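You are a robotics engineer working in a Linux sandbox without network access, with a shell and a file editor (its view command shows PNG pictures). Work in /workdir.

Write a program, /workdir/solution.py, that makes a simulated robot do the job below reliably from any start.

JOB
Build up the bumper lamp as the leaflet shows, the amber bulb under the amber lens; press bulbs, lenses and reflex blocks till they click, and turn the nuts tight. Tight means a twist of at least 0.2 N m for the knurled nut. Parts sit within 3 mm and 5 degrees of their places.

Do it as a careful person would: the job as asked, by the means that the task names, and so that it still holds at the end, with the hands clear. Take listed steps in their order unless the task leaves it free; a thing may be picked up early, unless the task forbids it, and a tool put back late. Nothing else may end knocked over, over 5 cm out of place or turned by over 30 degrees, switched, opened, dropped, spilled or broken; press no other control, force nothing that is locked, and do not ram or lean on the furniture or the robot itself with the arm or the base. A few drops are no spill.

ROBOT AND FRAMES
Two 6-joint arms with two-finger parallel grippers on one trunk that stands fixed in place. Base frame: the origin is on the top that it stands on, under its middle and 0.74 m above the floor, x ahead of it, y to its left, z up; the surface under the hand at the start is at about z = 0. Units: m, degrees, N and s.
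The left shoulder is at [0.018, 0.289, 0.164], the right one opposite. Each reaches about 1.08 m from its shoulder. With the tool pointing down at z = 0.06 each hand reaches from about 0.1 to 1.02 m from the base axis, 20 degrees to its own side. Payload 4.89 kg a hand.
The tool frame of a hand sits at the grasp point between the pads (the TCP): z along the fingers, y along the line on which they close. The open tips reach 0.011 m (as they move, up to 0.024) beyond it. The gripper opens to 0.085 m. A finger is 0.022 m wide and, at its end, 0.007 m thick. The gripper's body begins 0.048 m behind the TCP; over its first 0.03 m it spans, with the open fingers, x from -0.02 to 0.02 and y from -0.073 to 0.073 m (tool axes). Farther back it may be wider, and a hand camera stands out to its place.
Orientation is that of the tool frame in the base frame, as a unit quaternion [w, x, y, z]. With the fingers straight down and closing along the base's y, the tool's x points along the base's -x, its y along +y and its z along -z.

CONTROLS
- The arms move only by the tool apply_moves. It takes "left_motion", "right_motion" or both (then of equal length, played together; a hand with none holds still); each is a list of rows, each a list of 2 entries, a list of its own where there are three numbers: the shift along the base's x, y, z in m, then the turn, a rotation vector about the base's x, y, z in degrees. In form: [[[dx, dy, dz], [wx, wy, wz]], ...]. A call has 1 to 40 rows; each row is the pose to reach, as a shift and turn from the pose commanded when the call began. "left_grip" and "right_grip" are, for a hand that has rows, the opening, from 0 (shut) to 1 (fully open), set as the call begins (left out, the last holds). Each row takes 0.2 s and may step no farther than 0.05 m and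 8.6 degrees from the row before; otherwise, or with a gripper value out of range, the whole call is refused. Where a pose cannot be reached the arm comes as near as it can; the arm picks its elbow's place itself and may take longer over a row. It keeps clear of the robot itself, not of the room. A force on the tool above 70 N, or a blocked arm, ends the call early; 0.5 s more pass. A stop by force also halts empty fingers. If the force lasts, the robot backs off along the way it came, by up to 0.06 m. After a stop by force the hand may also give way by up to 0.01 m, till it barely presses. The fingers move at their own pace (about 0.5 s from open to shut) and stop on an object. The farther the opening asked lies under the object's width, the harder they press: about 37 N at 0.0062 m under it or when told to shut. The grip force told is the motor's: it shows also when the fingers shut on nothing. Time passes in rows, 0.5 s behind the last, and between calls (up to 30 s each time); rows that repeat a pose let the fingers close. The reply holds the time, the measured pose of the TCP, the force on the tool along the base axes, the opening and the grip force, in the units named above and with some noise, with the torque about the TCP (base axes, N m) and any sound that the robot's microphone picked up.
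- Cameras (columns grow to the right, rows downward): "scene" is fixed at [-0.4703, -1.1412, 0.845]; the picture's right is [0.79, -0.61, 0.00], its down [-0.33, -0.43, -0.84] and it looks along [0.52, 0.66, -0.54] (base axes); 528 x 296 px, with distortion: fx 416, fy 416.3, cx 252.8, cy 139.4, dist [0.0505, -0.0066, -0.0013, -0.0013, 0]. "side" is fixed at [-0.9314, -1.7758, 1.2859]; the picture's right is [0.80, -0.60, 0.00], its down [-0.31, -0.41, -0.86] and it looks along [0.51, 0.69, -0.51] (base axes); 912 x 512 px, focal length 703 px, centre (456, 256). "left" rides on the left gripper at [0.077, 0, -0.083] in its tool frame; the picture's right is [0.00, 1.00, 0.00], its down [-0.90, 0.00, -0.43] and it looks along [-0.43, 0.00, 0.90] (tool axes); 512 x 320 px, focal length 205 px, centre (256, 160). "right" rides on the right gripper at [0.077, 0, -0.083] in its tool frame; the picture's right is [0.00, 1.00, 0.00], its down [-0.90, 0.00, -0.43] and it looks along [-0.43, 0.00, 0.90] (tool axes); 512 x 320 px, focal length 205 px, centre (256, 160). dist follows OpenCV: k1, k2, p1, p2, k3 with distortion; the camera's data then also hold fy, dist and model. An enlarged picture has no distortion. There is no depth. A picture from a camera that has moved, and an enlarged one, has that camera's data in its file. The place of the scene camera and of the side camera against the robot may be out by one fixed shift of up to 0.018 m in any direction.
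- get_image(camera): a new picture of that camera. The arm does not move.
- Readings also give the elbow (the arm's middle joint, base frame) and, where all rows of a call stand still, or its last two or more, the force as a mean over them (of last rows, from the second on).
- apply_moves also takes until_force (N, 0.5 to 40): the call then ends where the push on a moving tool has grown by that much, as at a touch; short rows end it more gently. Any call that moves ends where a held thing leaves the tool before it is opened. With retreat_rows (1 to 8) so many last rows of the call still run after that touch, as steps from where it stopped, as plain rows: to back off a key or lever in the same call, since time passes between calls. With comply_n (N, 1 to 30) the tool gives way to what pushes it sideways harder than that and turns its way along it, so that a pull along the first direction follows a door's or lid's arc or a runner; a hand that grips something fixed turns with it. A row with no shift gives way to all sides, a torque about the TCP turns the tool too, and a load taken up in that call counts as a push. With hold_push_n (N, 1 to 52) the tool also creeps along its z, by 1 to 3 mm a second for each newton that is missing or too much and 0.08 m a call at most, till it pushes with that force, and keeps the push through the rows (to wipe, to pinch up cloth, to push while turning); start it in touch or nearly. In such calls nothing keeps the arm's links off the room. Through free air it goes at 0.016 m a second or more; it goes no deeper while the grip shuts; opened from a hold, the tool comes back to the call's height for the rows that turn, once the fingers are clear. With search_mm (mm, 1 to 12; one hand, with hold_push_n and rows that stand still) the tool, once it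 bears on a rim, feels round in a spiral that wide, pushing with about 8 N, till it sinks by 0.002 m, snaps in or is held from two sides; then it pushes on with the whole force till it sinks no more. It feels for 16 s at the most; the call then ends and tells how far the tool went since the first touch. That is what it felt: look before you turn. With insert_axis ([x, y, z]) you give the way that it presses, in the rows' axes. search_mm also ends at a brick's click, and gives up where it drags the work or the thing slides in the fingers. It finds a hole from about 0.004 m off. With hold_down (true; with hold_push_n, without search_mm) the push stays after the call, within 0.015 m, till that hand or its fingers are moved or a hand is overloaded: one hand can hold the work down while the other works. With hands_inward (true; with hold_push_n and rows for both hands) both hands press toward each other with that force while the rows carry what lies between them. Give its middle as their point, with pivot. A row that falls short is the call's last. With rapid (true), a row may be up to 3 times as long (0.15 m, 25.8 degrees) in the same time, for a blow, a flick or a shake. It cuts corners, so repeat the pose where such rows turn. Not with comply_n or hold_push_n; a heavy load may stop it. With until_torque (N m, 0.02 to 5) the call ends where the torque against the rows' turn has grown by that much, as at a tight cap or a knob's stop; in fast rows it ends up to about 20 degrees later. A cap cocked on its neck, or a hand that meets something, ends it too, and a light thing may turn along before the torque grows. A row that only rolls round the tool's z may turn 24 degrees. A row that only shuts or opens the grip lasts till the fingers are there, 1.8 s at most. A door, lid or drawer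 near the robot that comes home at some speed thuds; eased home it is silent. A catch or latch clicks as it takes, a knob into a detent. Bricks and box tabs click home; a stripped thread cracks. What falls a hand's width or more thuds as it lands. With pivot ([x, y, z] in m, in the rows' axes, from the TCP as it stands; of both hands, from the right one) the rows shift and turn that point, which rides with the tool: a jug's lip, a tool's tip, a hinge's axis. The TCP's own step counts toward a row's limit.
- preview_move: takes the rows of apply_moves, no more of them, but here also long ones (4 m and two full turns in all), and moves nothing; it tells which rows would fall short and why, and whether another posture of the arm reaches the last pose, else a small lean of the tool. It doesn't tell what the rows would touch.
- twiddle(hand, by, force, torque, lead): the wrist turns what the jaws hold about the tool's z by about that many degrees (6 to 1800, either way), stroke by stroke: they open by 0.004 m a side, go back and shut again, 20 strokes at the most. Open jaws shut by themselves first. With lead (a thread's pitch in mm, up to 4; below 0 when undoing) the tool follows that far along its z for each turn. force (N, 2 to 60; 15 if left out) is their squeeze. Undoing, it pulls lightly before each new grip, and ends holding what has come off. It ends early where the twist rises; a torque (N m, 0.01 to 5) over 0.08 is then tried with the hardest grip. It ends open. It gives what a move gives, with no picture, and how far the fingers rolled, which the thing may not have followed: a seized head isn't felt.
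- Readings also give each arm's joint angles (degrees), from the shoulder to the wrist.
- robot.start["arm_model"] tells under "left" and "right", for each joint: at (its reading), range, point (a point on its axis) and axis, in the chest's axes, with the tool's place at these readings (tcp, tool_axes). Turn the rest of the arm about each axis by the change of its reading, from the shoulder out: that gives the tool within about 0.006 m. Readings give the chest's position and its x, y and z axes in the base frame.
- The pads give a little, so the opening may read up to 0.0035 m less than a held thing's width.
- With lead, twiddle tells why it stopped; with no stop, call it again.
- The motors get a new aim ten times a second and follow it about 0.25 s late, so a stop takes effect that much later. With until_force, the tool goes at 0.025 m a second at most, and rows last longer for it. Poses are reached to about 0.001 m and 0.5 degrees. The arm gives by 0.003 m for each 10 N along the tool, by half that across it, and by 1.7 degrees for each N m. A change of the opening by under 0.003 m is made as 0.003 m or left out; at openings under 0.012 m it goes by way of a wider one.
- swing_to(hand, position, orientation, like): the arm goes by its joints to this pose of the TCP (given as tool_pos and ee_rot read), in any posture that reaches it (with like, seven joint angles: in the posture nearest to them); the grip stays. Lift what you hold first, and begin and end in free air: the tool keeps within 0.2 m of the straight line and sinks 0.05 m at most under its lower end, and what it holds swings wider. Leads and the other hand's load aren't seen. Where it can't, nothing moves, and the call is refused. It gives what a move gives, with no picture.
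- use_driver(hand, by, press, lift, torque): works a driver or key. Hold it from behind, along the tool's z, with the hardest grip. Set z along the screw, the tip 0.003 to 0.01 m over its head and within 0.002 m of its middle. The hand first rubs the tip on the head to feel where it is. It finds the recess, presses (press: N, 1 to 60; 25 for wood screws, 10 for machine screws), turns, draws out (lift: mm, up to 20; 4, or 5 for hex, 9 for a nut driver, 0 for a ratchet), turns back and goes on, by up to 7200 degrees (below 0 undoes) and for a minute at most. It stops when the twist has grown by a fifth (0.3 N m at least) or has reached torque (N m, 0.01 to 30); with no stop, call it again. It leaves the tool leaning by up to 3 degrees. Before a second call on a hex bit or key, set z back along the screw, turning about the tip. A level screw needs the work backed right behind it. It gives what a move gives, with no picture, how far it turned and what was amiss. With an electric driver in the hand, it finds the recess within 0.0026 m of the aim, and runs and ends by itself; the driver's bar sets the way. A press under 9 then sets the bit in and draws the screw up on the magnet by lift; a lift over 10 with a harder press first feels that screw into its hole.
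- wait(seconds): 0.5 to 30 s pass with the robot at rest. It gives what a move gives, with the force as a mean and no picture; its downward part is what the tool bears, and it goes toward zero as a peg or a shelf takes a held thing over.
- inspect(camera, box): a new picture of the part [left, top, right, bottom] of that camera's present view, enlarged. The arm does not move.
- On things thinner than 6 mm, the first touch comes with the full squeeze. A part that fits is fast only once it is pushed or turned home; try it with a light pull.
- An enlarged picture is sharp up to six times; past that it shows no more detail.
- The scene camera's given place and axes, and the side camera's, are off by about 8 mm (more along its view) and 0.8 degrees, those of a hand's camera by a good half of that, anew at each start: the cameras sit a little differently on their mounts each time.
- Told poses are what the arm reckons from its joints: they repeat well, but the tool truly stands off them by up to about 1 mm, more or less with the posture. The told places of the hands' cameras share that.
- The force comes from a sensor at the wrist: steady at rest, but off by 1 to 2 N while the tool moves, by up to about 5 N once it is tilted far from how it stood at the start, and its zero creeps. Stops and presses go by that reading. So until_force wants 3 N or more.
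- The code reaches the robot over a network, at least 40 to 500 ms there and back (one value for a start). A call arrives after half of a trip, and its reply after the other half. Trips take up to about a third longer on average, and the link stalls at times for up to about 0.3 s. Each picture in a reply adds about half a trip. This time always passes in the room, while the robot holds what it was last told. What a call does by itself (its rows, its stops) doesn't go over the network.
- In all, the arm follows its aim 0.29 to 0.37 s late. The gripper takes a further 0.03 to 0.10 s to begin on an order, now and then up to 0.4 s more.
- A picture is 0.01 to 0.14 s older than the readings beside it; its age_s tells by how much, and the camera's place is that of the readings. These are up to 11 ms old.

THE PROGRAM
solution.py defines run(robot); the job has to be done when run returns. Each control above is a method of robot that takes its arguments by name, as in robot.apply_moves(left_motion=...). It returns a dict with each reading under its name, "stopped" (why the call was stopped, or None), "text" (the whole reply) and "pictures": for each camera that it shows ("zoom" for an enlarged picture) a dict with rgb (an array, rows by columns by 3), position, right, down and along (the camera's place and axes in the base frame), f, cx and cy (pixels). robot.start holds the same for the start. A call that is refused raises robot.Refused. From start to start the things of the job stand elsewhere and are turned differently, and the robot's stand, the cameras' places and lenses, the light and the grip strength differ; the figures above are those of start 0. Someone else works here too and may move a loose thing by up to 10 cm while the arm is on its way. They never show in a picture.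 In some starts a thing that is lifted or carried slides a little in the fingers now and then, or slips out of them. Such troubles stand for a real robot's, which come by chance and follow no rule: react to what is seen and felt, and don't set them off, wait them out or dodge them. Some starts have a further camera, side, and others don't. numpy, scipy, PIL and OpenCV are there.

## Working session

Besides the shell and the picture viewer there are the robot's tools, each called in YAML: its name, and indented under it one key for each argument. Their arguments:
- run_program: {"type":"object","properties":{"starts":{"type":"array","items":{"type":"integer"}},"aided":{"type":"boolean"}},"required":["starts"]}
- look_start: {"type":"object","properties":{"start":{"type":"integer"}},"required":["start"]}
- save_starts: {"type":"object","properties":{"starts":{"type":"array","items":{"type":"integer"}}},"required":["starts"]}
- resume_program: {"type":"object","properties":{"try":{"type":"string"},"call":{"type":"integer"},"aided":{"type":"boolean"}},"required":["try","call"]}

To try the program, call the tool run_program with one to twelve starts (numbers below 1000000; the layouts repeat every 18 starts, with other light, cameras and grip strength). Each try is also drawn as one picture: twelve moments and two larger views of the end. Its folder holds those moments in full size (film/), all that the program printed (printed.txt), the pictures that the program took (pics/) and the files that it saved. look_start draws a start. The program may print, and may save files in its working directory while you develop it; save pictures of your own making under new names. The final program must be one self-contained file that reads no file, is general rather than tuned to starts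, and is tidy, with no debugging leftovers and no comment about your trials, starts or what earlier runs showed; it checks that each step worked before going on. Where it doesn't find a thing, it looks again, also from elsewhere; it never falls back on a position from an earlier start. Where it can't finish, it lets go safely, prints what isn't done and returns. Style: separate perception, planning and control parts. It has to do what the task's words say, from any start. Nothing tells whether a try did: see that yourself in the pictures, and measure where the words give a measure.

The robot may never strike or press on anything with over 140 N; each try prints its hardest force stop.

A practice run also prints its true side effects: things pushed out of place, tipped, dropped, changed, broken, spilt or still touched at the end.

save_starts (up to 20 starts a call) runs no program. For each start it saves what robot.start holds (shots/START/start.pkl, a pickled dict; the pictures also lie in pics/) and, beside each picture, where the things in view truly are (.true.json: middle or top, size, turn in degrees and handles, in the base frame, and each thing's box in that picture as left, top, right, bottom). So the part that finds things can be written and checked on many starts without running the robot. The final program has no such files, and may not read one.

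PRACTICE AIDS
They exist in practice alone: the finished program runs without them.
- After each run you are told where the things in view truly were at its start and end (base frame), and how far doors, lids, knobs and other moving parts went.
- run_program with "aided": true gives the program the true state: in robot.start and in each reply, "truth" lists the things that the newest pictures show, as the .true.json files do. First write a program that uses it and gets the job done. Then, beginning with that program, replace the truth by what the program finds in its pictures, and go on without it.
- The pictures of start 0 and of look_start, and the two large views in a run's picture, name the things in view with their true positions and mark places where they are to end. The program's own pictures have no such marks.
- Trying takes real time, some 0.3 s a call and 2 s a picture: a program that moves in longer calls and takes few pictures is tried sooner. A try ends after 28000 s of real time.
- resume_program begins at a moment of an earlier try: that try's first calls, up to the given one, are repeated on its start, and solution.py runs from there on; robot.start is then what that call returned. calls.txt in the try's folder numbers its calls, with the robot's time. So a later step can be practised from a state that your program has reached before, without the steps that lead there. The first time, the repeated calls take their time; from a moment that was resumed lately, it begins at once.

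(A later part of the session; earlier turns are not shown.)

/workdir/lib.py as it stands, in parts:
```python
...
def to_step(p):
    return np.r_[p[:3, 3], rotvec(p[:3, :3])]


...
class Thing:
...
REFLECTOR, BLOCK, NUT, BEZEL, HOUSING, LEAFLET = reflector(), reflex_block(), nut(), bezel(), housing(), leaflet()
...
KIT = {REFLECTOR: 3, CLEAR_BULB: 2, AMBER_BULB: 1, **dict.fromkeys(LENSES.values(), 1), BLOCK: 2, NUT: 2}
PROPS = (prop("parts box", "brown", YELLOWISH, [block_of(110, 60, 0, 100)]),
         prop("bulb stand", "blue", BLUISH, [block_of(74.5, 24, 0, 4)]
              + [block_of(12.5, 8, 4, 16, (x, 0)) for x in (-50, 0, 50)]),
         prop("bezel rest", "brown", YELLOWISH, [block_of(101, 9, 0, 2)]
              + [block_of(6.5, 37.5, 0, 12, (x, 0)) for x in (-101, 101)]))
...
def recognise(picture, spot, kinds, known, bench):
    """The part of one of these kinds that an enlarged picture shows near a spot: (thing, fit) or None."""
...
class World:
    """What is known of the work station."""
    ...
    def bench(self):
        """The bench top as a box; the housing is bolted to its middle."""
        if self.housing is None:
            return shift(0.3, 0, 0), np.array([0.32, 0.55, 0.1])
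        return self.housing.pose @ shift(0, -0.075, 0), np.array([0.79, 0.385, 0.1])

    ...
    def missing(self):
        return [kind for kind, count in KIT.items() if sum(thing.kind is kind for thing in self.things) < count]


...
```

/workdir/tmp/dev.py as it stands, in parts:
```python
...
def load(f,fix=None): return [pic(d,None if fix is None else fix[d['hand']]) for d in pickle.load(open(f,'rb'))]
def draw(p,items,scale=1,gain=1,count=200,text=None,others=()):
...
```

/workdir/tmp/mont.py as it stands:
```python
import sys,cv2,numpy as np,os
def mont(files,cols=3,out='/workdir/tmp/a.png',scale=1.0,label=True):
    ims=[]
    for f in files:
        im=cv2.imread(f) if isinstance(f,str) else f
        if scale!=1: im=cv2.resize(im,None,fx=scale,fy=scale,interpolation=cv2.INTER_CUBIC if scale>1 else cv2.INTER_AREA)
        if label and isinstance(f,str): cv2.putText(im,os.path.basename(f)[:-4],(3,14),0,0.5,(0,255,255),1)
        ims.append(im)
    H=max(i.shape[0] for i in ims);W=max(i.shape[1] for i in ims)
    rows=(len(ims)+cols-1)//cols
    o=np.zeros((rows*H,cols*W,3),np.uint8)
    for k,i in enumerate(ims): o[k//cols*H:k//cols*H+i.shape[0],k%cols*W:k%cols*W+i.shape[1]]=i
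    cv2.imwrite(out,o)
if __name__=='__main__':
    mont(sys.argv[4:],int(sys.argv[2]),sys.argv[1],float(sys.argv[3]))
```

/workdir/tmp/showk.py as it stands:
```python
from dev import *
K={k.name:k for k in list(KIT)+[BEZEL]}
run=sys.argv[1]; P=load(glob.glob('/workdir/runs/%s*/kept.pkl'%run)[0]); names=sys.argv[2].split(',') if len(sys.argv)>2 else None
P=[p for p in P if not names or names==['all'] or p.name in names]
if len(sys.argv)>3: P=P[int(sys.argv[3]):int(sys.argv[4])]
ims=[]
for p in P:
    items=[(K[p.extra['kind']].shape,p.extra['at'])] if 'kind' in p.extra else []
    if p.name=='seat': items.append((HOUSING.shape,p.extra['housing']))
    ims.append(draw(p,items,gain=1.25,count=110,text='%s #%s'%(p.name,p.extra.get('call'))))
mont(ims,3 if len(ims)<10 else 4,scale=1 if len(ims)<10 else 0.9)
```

resume_program:
  try: "014_start7"
  call: 125

```text
start 7: the program ran to its end; ended at 486 s after 84 calls; force stops 0; side effects: none; picture: runs/015_start7/film.png
truly, at the start (base frame, m): chrome reflector middle [0.32, 0.318, 0.01], turned -122.0 degrees; chrome reflector middle [0.042, 0.234, 0.01], turned -33.0 degrees; chrome reflector middle [0.139, 0.239, 0.01], turned 89.0 degrees; lamp bezel middle [0.417, -0.09, 0.015], turned 92.0 degrees; amber bulb middle [0.328, 0.114, 0.01], turned 34.0 degrees; clear bulb middle [0.242, 0.208, 0.01], turned -111.0 degrees; clear bulb middle [0.383, 0.23, 0.012], turned 139.0 degrees; amber lamp lens middle [0.231, -0.498, 0.022], turned 9.0 degrees; red lamp lens middle [0.372, -0.313, 0.022], turned 97.0 degrees; white lamp lens middle [0.021, -0.267, 0.022], turned 8.0 degrees; red reflex block middle [0.263, -0.317, 0.013], turned -108.0 degrees; red reflex block middle [0.317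, -0.585, 0.013], turned -170.0 degrees; knurled nut middle [0.444, -0.491, 0.008], turned -43.0 degrees; knurled nut middle [0.264, -0.39, 0.008], turned -52.0 degrees; leaflet middle [0.575, -0.047, 0.133], turned -93.0 degrees; parts box middle [0.645, -0.57, 0.05], turned -86.0 degrees
truly, at the end (base frame, m): chrome reflector middle [0.25, 0.014, 0.034], turned 90.0 degrees; chrome reflector middle [0.25, -0.051, 0.034], turned 90.0 degrees; chrome reflector middle [0.249, -0.114, 0.034], turned -90.0 degrees; lamp bezel middle [0.417, -0.09, 0.015], turned 92.0 degrees; amber bulb middle [0.34, 0.175, 0.01], turned 29.0 degrees; clear bulb middle [0.25, -0.114, 0.049], turned -89.0 degrees; clear bulb middle [0.25, -0.05, 0.049], turned 92.0 degrees; amber lamp lens middle [0.231, -0.498, 0.022], turned 9.0 degrees; red lamp lens middle [0.372, -0.313, 0.022], turned 97.0 degrees; white lamp lens middle [0.021, -0.267, 0.022], turned 8.0 degrees; red reflex block middle [0.263, -0.317, 0.013], turned -108.0 degrees; red reflex block middle [0.317, -0.585, 0.013], turned -170.0 degrees; knurled nut middle [0.444, -0.491, 0.008], turned -43.0 degrees; knurled nut middle [0.264, -0.39, 0.008], turned -52.0 degrees; bezel rest middle [0.37, -0.05, 0.006], turned -90.0 degrees; leaflet middle [0.575, -0.047, 0.133], turned -93.0 degrees
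```

```bash
cd /workdir && cat runs/015_start7/log.txt | cut -c1-260; cd tmp; python3 showk.py 015 all 0 16
```

```text
  75 #125 leg left True 5.482 [-16.2 4.2 22.6 17.2 134.1 -7.1] [250.0 -50.4 49.6 -0.0 0.1 -90.1]
  80 #128 hover clear bulb 0.9256 0.925 [0.1 -0.4 0.4 -0.1 -0.1 -0.1]
  81 #129 above [-0.6 0.0 0.1 -0.0 -0.0 0.3]
  82 #130 down False [0.5 -0.2 -0.1 0.0 0.0 0.1] [1.8 -0.8 -0.1]
  84 #131 shut 0.0192 25.1 [0.4 -0.2 -0.1 0.0 0.0 0.1] [1.9 -0.6 0.3]
  86 #133 (0.8867 0.8739 0.894)
  86 #133 in hand 0.894 0.5542 [-0.4 1.0 0.7 0.8 0.7 -1.9] opening 0.0192
  93 #135 (0.7638 0.7638 0.7799)
  93 #135 in hand 0.7799 0.55 [0.6 -0.3 0.2 0.0 -1.5 0.0] opening 0.0192
  93 #136 housing 0.7948 0.3583 [0.2 0.0 -1.1 0.0 -0.0 -0.1]
  95 #137 above [0.1 -0.5 15.8 -0.1 0.0 0.0]
  97 #138 down True [0.0 -0.2 8.1 -0.1 -0.1 -0.1] [0 0.4 -0.7] [-0.2 -0.0 57.7 0.1 0.2 179.9]
  99 #140 open [0.0 -0.4 8.3 -0.2 0.0 -0.1] [-0.2 0.6 -0.3]
 102 #143 done 0.7629 0.7958 [0.3 0.8 51.7 0.8 0.3 179.7]
 105 #145 touch True [0.1 -0.5 3.4 0.0 -0.1 -0.1] [-0.1 0.4 1]
 106 #146 press 6 [0.5 -0.5 3.4 0.1 -0.1 -0.1] [-0.5 0.1 0.9] (stopped in row 5 (left hand): the force on the tool changed by as much as was asked; the commanded pose now lies on the row's line, as far along as the tool got) (stopped in row 5 (left hand))
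 108 #147 press 10 [0.3 -0.7 3.4 0.1 -0.1 -0.1] [-0.3 0.3 1.2] (stopped in row 6 (left hand): the force on the tool changed by as much as was asked; the commanded pose now lies on the row's line, as far along as the tool got) (stopped in row 6 (left hand))
 110 #148 press 15 [0.6 -0.8 3.4 0.0 -0.1 -0.1] [-0.5 0 1.7] (stopped in row 8 (left hand): the force on the tool changed by as much as was asked; the commanded pose now lies on the row's line, as far along as the tool got) (stopped in row 8 (left hand))
 113 #149 press 22 [0.7 -0.9 2.3 -0.1 -0.2 -0.1] [-0.9 0.3 1.1] (heard: snap stopped in row 13 (left hand): the force on the tool changed by as much as was asked; the commanded pose now lies on the row's line, as far along as the tool got) (heard stopped in ro
 116 #150 press 30 [0.5 -0.8 2.2 0.1 0.3 -0.1] [0.1 0.1 1.5] (stopped in row 14 (left hand): the force on the tool changed by as much as was asked; the commanded pose now lies on the row's line, as far along as the tool got) (stopped in row 14 (left hand))
 120 #151 press 40 [0.6 -0.9 2.2 0.1 0.3 -0.1] [-0.2 0.6 1.9] (stopped in row 18 (left hand): the force on the tool changed by as much as was asked; the commanded pose now lies on the row's line, as far along as the tool got) (stopped in row 18 (left hand))
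 122 #153 done 0.8662 0.675 [-0.3 0.5 49.9 1.1 -0.8 179.8]
 122 #153 STATE None
 122 #153 leg left True 5.161 [-16.2 4.4 22.6 17.7 134.0 -7.3] [250.0 13.6 49.7 -0.0 0.1 -90.1]
 124 #155 hover amber bulb 0.006397 0.9208 [0.3 -0.8 -0.0 -0.0 0.0 -0.4]
 125 #156 above [-0.1 -0.1 -0.1 0.1 0.1 0.0]
 126 #157 down False [-0.3 0.3 0.3 0.1 0.1 0.0] [-1.6 0.7 1.5]
 127 #158 shut 0.0134 0 [-0.3 0.2 0.2 -0.1 0.1 0.1] [-1.5 0.9 1.4]
 128 #160 (0.006727 0.007918 0.005695)
 128 #160 in hand 0.007918 0.375 [9.1 0.1 -7.4 0.3 -15.0 -0.0] opening 0.0134
 131 #162 (0.167 0.1429 0.1361)
 131 #162 in hand 0.1429 0.5167 [0.4 0.0 -2.7 0.0 15.3 -0.8] opening 0.0134
 132 #163 housing 0.7784 0.3708 [-0.1 -0.0 -0.6 -0.0 -0.0 -0.0]
 133 #164 above [0.1 -0.7 15.2 0.3 -0.2 -0.1]
 135 #165 down False [0.6 -0.0 0.6 -0.2 0.1 -0.1] [-0.3 0.7 -0.4] [63.9 -0.5 50.1 0.3 -0.1 179.9]
 136 #167 open [0.6 -0.0 0.5 -0.2 0.1 -0.1] [-0.2 0.7 -0.2]
 140 #170 done 0.2314 0.7958 [64.0 -0.9 51.9 1.5 3.3 179.8]
 144 #172 touch False [0.0 -0.1 -4.4 -0.1 -0.1 0.0] [0.4 0.3 0.1]
 147 #173 press 6 [0.4 0.0 -22.2 -0.1 -0.1 0.0] [-0.2 0.2 0.7] () ()
 149 #174 press 10 [0.4 -0.1 -29.8 -0.1 -0.1 0.0] [0.5 0.4 1.3] (stopped in row 13 (left hand): the force on the tool changed by as much as was asked; the commanded pose now lies on the row's line, as far along as the tool got) (stopped in row 13 (left hand))
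 151 #175 press 15 [0.4 -0.1 -29.8 -0.1 -0.1 0.0] [0.1 0.7 1.5] (stopped in row 7 (left hand): the force on the tool changed by as much as was asked; the commanded pose now lies on the row's line, as far along as the tool got) (stopped in row 7 (left hand))
 152 #176 press 22 [0.4 -0.1 -29.8 -0.1 -0.1 0.0] [0.1 0.5 1.4] (stopped in row 9 (left hand): the force on the tool changed by as much as was asked; the commanded pose now lies on the row's line, as far along as the tool got) (stopped in row 9 (left hand))
 155 #177 press 30 [0.4 -0.1 -29.8 -0.1 -0.1 0.0] [0.1 0.5 1.6] (stopped in row 13 (left hand): the force on the tool changed by as much as was asked; the commanded pose now lies on the row's line, as far along as the tool got) (stopped in row 13 (left hand))
 158 #178 press 40 [0.4 -0.2 -29.8 -0.1 0.0 0.0] [0.2 0.9 1.5] (stopped in row 17 (left hand): the force on the tool changed by as much as was asked; the commanded pose now lies on the row's line, as far along as the tool got) (stopped in row 17 (left hand))
 159 #180 done 0.1127 0.8125 [63.9 -0.2 50.2 1.1 1.5 179.7]
 159 #180 STATE None
 160 #180 leg right True 5.89 [-17.4 -4.7 19.7 -16.4 124.1 8.5] [249.9 -114.4 51.5 0.1 0.0 89.9]
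 174 #184 hover clear bulb 0.9568 0.9333 [-0.4 0.9 0.3 0.0 0.1 -0.1]
 174 #185 above [0.0 -0.9 -0.9 0.4 0.1 -0.1]
 175 #186 down False [0.6 0.2 0.5 -0.1 0.0 0.2] [-0.9 1.5 1.7]
 177 #187 shut 0.0192 25.1 [0.6 0.2 0.4 -0.1 0.0 0.2] [-0.9 1.6 1.5]
 179 #189 (0.9361 0.9425 0.9362)
 179 #189 in hand 0.9425 0.575 [0.1 -0.9 0.2 -0.5 0.0 0.2] opening 0.0192
 186 #191 (0.8998 0.9061 0.8835)
 186 #191 in hand 0.9061 0.575 [-1.1 0.2 0.3 0.1 -0.1 -0.3] opening 0.0192
 187 #192 housing 0.6455 0.35 [-0.1 0.1 -0.1 0.0 -0.0 -0.2]
 188 #193 above [0.7 0.5 16.8 0.2 0.1 0.1]
 190 #194 down True [0.4 0.2 5.8 0.2 0.1 0.1] [1.6 -3.3 -4.9] [-63.7 -0.3 57.4 0.1 -0.2 0.1]
 192 #196 open [0.4 0.2 5.9 0.2 0.1 0.1] [1.5 -3.2 -4.8]
 196 #199 done 0.7501 0.8 [-64.0 0.4 51.0 0.4 -0.8 0.2]
 200 #201 touch True [0.4 0.4 4.1 0.2 0.0 -0.1] [-0.2 0.5 0.6]
 201 #202 press 6 [0.6 0.5 4.1 0.2 0.0 -0.1] [-0.6 0.2 1.1] (stopped in row 5 (right hand): the force on the tool changed by as much as was asked; the commanded pose now lies on the row's line, as far along as the tool got) (stopped in row 5 (right hand))
 203 #203 press 10 [0.8 0.5 4.1 0.2 0.0 -0.1] [-0.6 -0.1 2] (stopped in row 6 (right hand): the force on the tool changed by as much as was asked; the commanded pose now lies on the row's line, as far along as the tool got) (stopped in row 6 (right hand))
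 206 #204 press 15 [0.7 0.6 4.1 0.2 0.0 -0.1] [-0.4 0.1 2.1] (stopped in row 8 (right hand): the force on the tool changed by as much as was asked; the commanded pose now lies on the row's line, as far along as the tool got) (stopped in row 8 (right hand))
 209 #205 press 22 [0.4 0.3 4.1 0.3 -0.1 -0.1] [0.6 0.4 2.6] (stopped in row 11 (right hand): the force on the tool changed by as much as was asked; the commanded pose now lies on the row's line, as far along as the tool got) (stopped in row 11 (right hand))
 213 #206 press 30 [0.5 0.5 2.8 0.2 0.0 -0.1] [0.3 0.5 0.7] (heard: snap stopped in row 14 (right hand): the force on the tool changed by as much as was asked; the commanded pose now lies on the row's line, as far along as the tool got) (heard stopped in row 1
 216 #207 press 40 [0.6 0.3 2.7 0.2 0.0 -0.1] [-0.7 0.3 2.3] (stopped in row 16 (right hand): the force on the tool changed by as much as was asked; the commanded pose now lies on the row's line, as far along as the tool got) (stopped in row 16 (right hand))
 217 #209 done 0.7298 0.7958 [-64.3 0.6 50.7 -0.0 -0.2 -0.4]
 217 #209 STATE None
```

View /workdir/tmp/a.png

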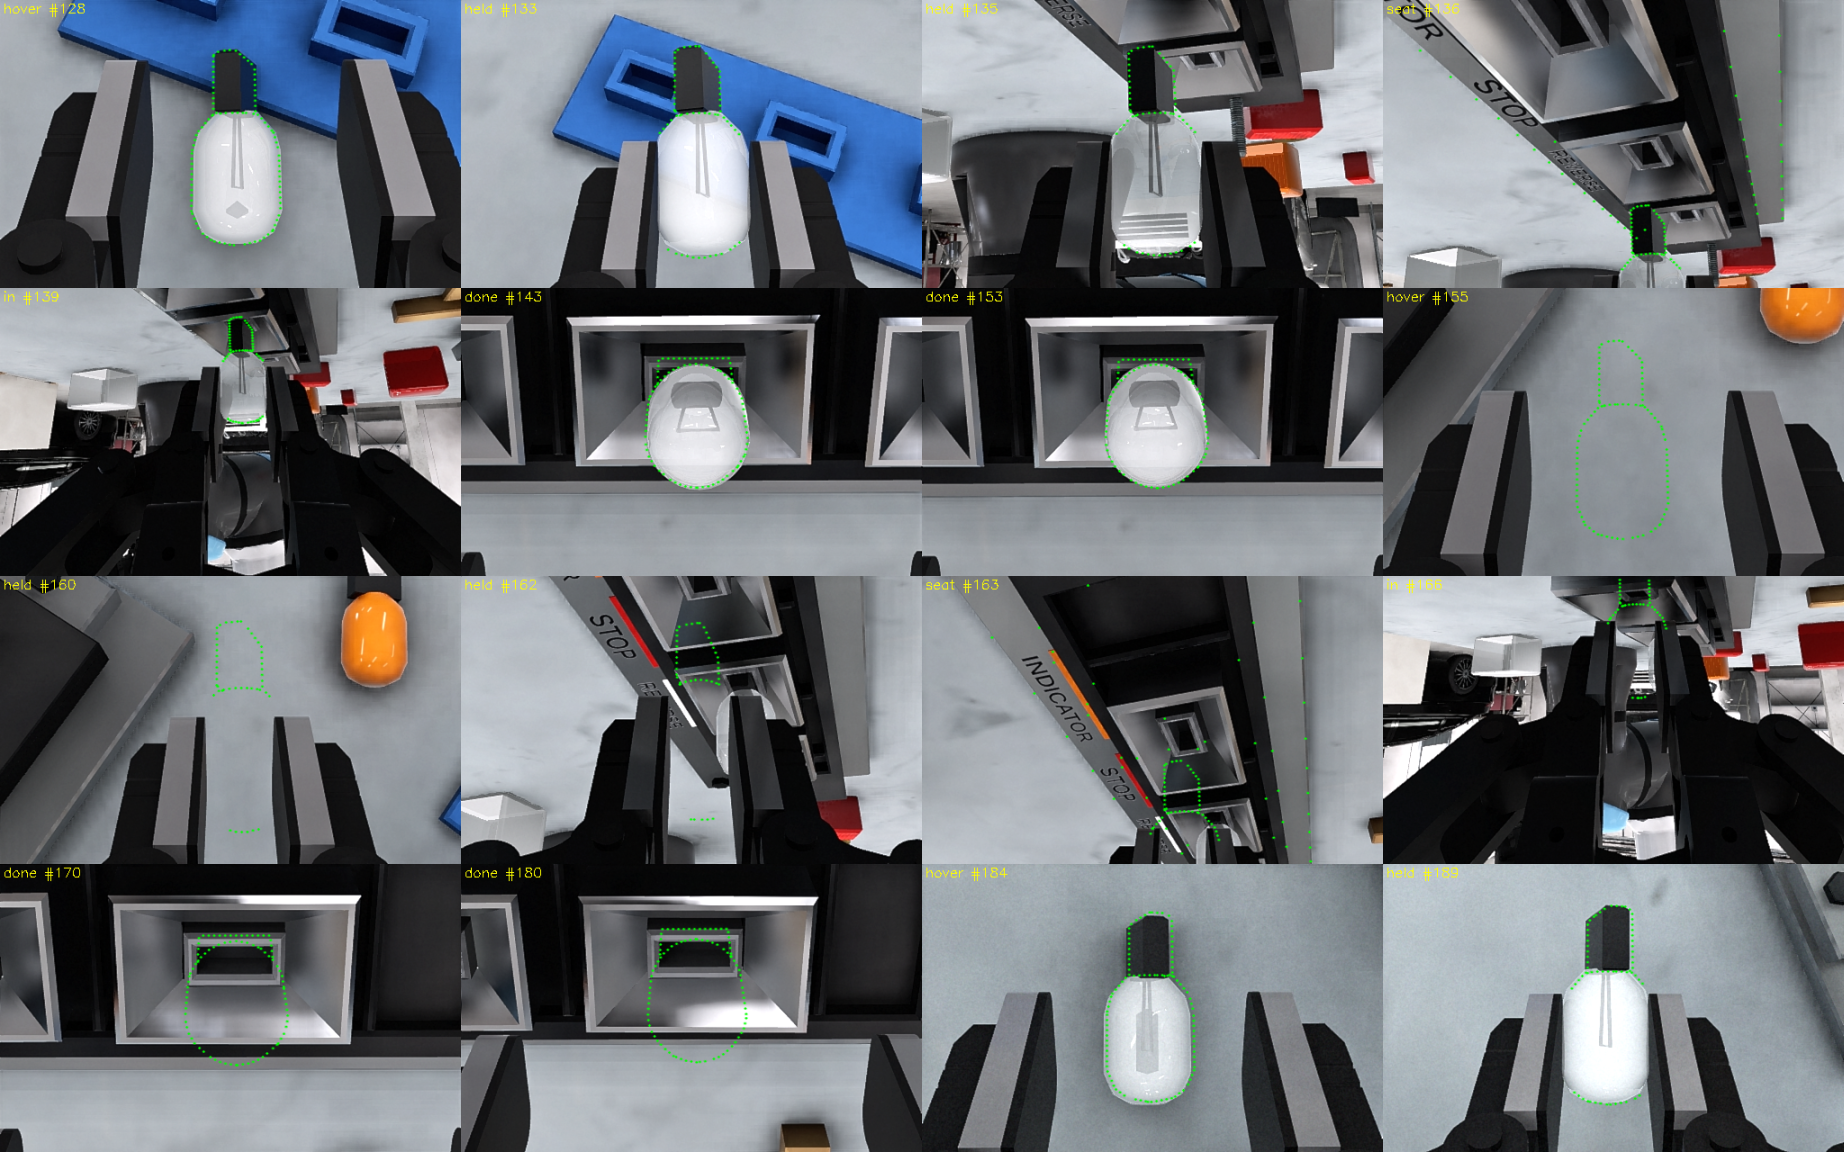

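```bash
cd /workdir/tmp && grep spot ../runs/013_start7/log.txt; cat > rec.py <<'E'
from dev import *
K={k.name:k for k in list(KIT)+[BEZEL,HOUSING,LEAFLET]+list(PROPS)}
run=sys.argv[1]; P=[p for p in load(glob.glob('/workdir/runs/%s*/kept.pkl'%run)[0]) if p.name=='spot']
ims=[]
for p in P:
    w=World(); w.things=[Thing(K[n],a) for n,a in p.extra['known']]; w.housing=w.things[0]
    t0=time.time(); found=recognise(p,p.extra['spot'],w.missing(),w.things,w.bench())
    print('%.1fs'%(time.time()-t0),[(round(s,2),t.kind.name,round(f.seen,2)) for s,t,f in found], found and to_step(found[0][1].pose)*U)
    ims.append(draw(p,[(t.kind.shape,t.pose) for s,t,f in found[:1]],gain=1.2,count=100,text=found and '%s %.2f'%(found[0][1].kind.name,found[0][0]) or ''))
mont(ims,4,scale=0.9)
E
python3 rec.py 013
```

```text
  89 #53 spot [0.372 -0.308 0.012] ((0.79 red lens) (0.52 reflex block))
  91 #54 spot [0.232 -0.496 0.012] ((0.61 amber lens) (0.17 amber bulb))
  93 #55 spot [0.264 -0.312 0.012] ((1 reflex block) (0 reflector))
  94 #56 spot [0.264 -0.388 0.012] ((0.68 nut) (0.1 reflector))
  95 #57 spot [0.444 -0.488 0.012] ((0.8 nut))
 100 #59 spot [0.004 -0.28 0.012] ((0.57 white lens) (0.26 reflector) (0.13 clear bulb))
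 105 #61 spot [0.14 0.244 0.012] ((0.81 reflector) (0.18 clear bulb))
 107 #62 spot [0.236 0.212 0.012] ((0.98 clear bulb) (0.11 reflector))
 114 #65 spot [0.316 -0.58 0.012] ((0.98 reflex block) (0.06 reflector))
 121 #68 spot [0.048 0.236 0.012] ((0.84 reflector))
 123 #70 spot [0.316 0.316 0.012] ((0.77 reflector))
 125 #71 spot [0.332 0.112 0.012] ((0.7 amber bulb))
 127 #72 spot [0.376 0.228 0.012] ((0.91 clear bulb))
0.8s [(0.79, 'red lens', 1.0), (0.52, 'reflex block', 1.0)] [ 372.73 -313.13   21.9    66.09   74.92   74.45]
1.2s [(0.61, 'amber lens', 0.61), (0.17, 'amber bulb', 0.59)] [ 220.74 -499.63   22.19   89.91    7.04    7.07]
1.0s [(1.0, 'reflex block', 1.0), (0.0, 'reflector', 0.78)] [ 263.   -316.71   13.17    0.02    0.01   72.13]
0.6s [(0.68, 'nut', 1.0), (0.1, 'reflector', 1.0)] [ 263.62 -390.05    7.61   -0.12   -0.02   -0.3 ]
0.1s [(0.8, 'nut', 1.0)] [ 444.05 -491.47    7.55    0.07    0.06    1.62]
1.3s [(0.57, 'white lens', 0.55), (0.26, 'reflector', 0.54), (0.13, 'clear bulb', 0.9)] [  40.16 -263.91   21.6    89.87    6.01    6.03]
1.1s [(0.81, 'reflector', 1.0), (0.18, 'clear bulb', 1.0)] [137.76 238.58  13.02  -3.56  -3.45  88.97]
1.2s [(0.98, 'clear bulb', 0.85), (0.11, 'reflector', 0.66)] [ 241.98  207.69   10.2  -112.14    5.62  106.75]
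1.3s [(0.98, 'reflex block', 1.0), (0.06, 'reflector', 1.0)] [ 318.15 -584.13   12.5    -0.22   -0.1     9.61]
0.5s [(0.84, 'reflector', 1.0)] [ 41.77 233.33  10.71  -0.21  -0.16 147.38]
0.6s [(0.77, 'reflector', 1.0)] [319.68 318.02  10.62  -0.18  -0.15  58.1 ]
0.7s [(0.7, 'amber bulb', 0.93)] [328.27 113.66   9.95  53.31  74.37 -32.2 ]
0.8s [(0.91, 'clear bulb', 0.9)] [ 382.3   229.3    12.99  124.15    1.79 -101.22]
```

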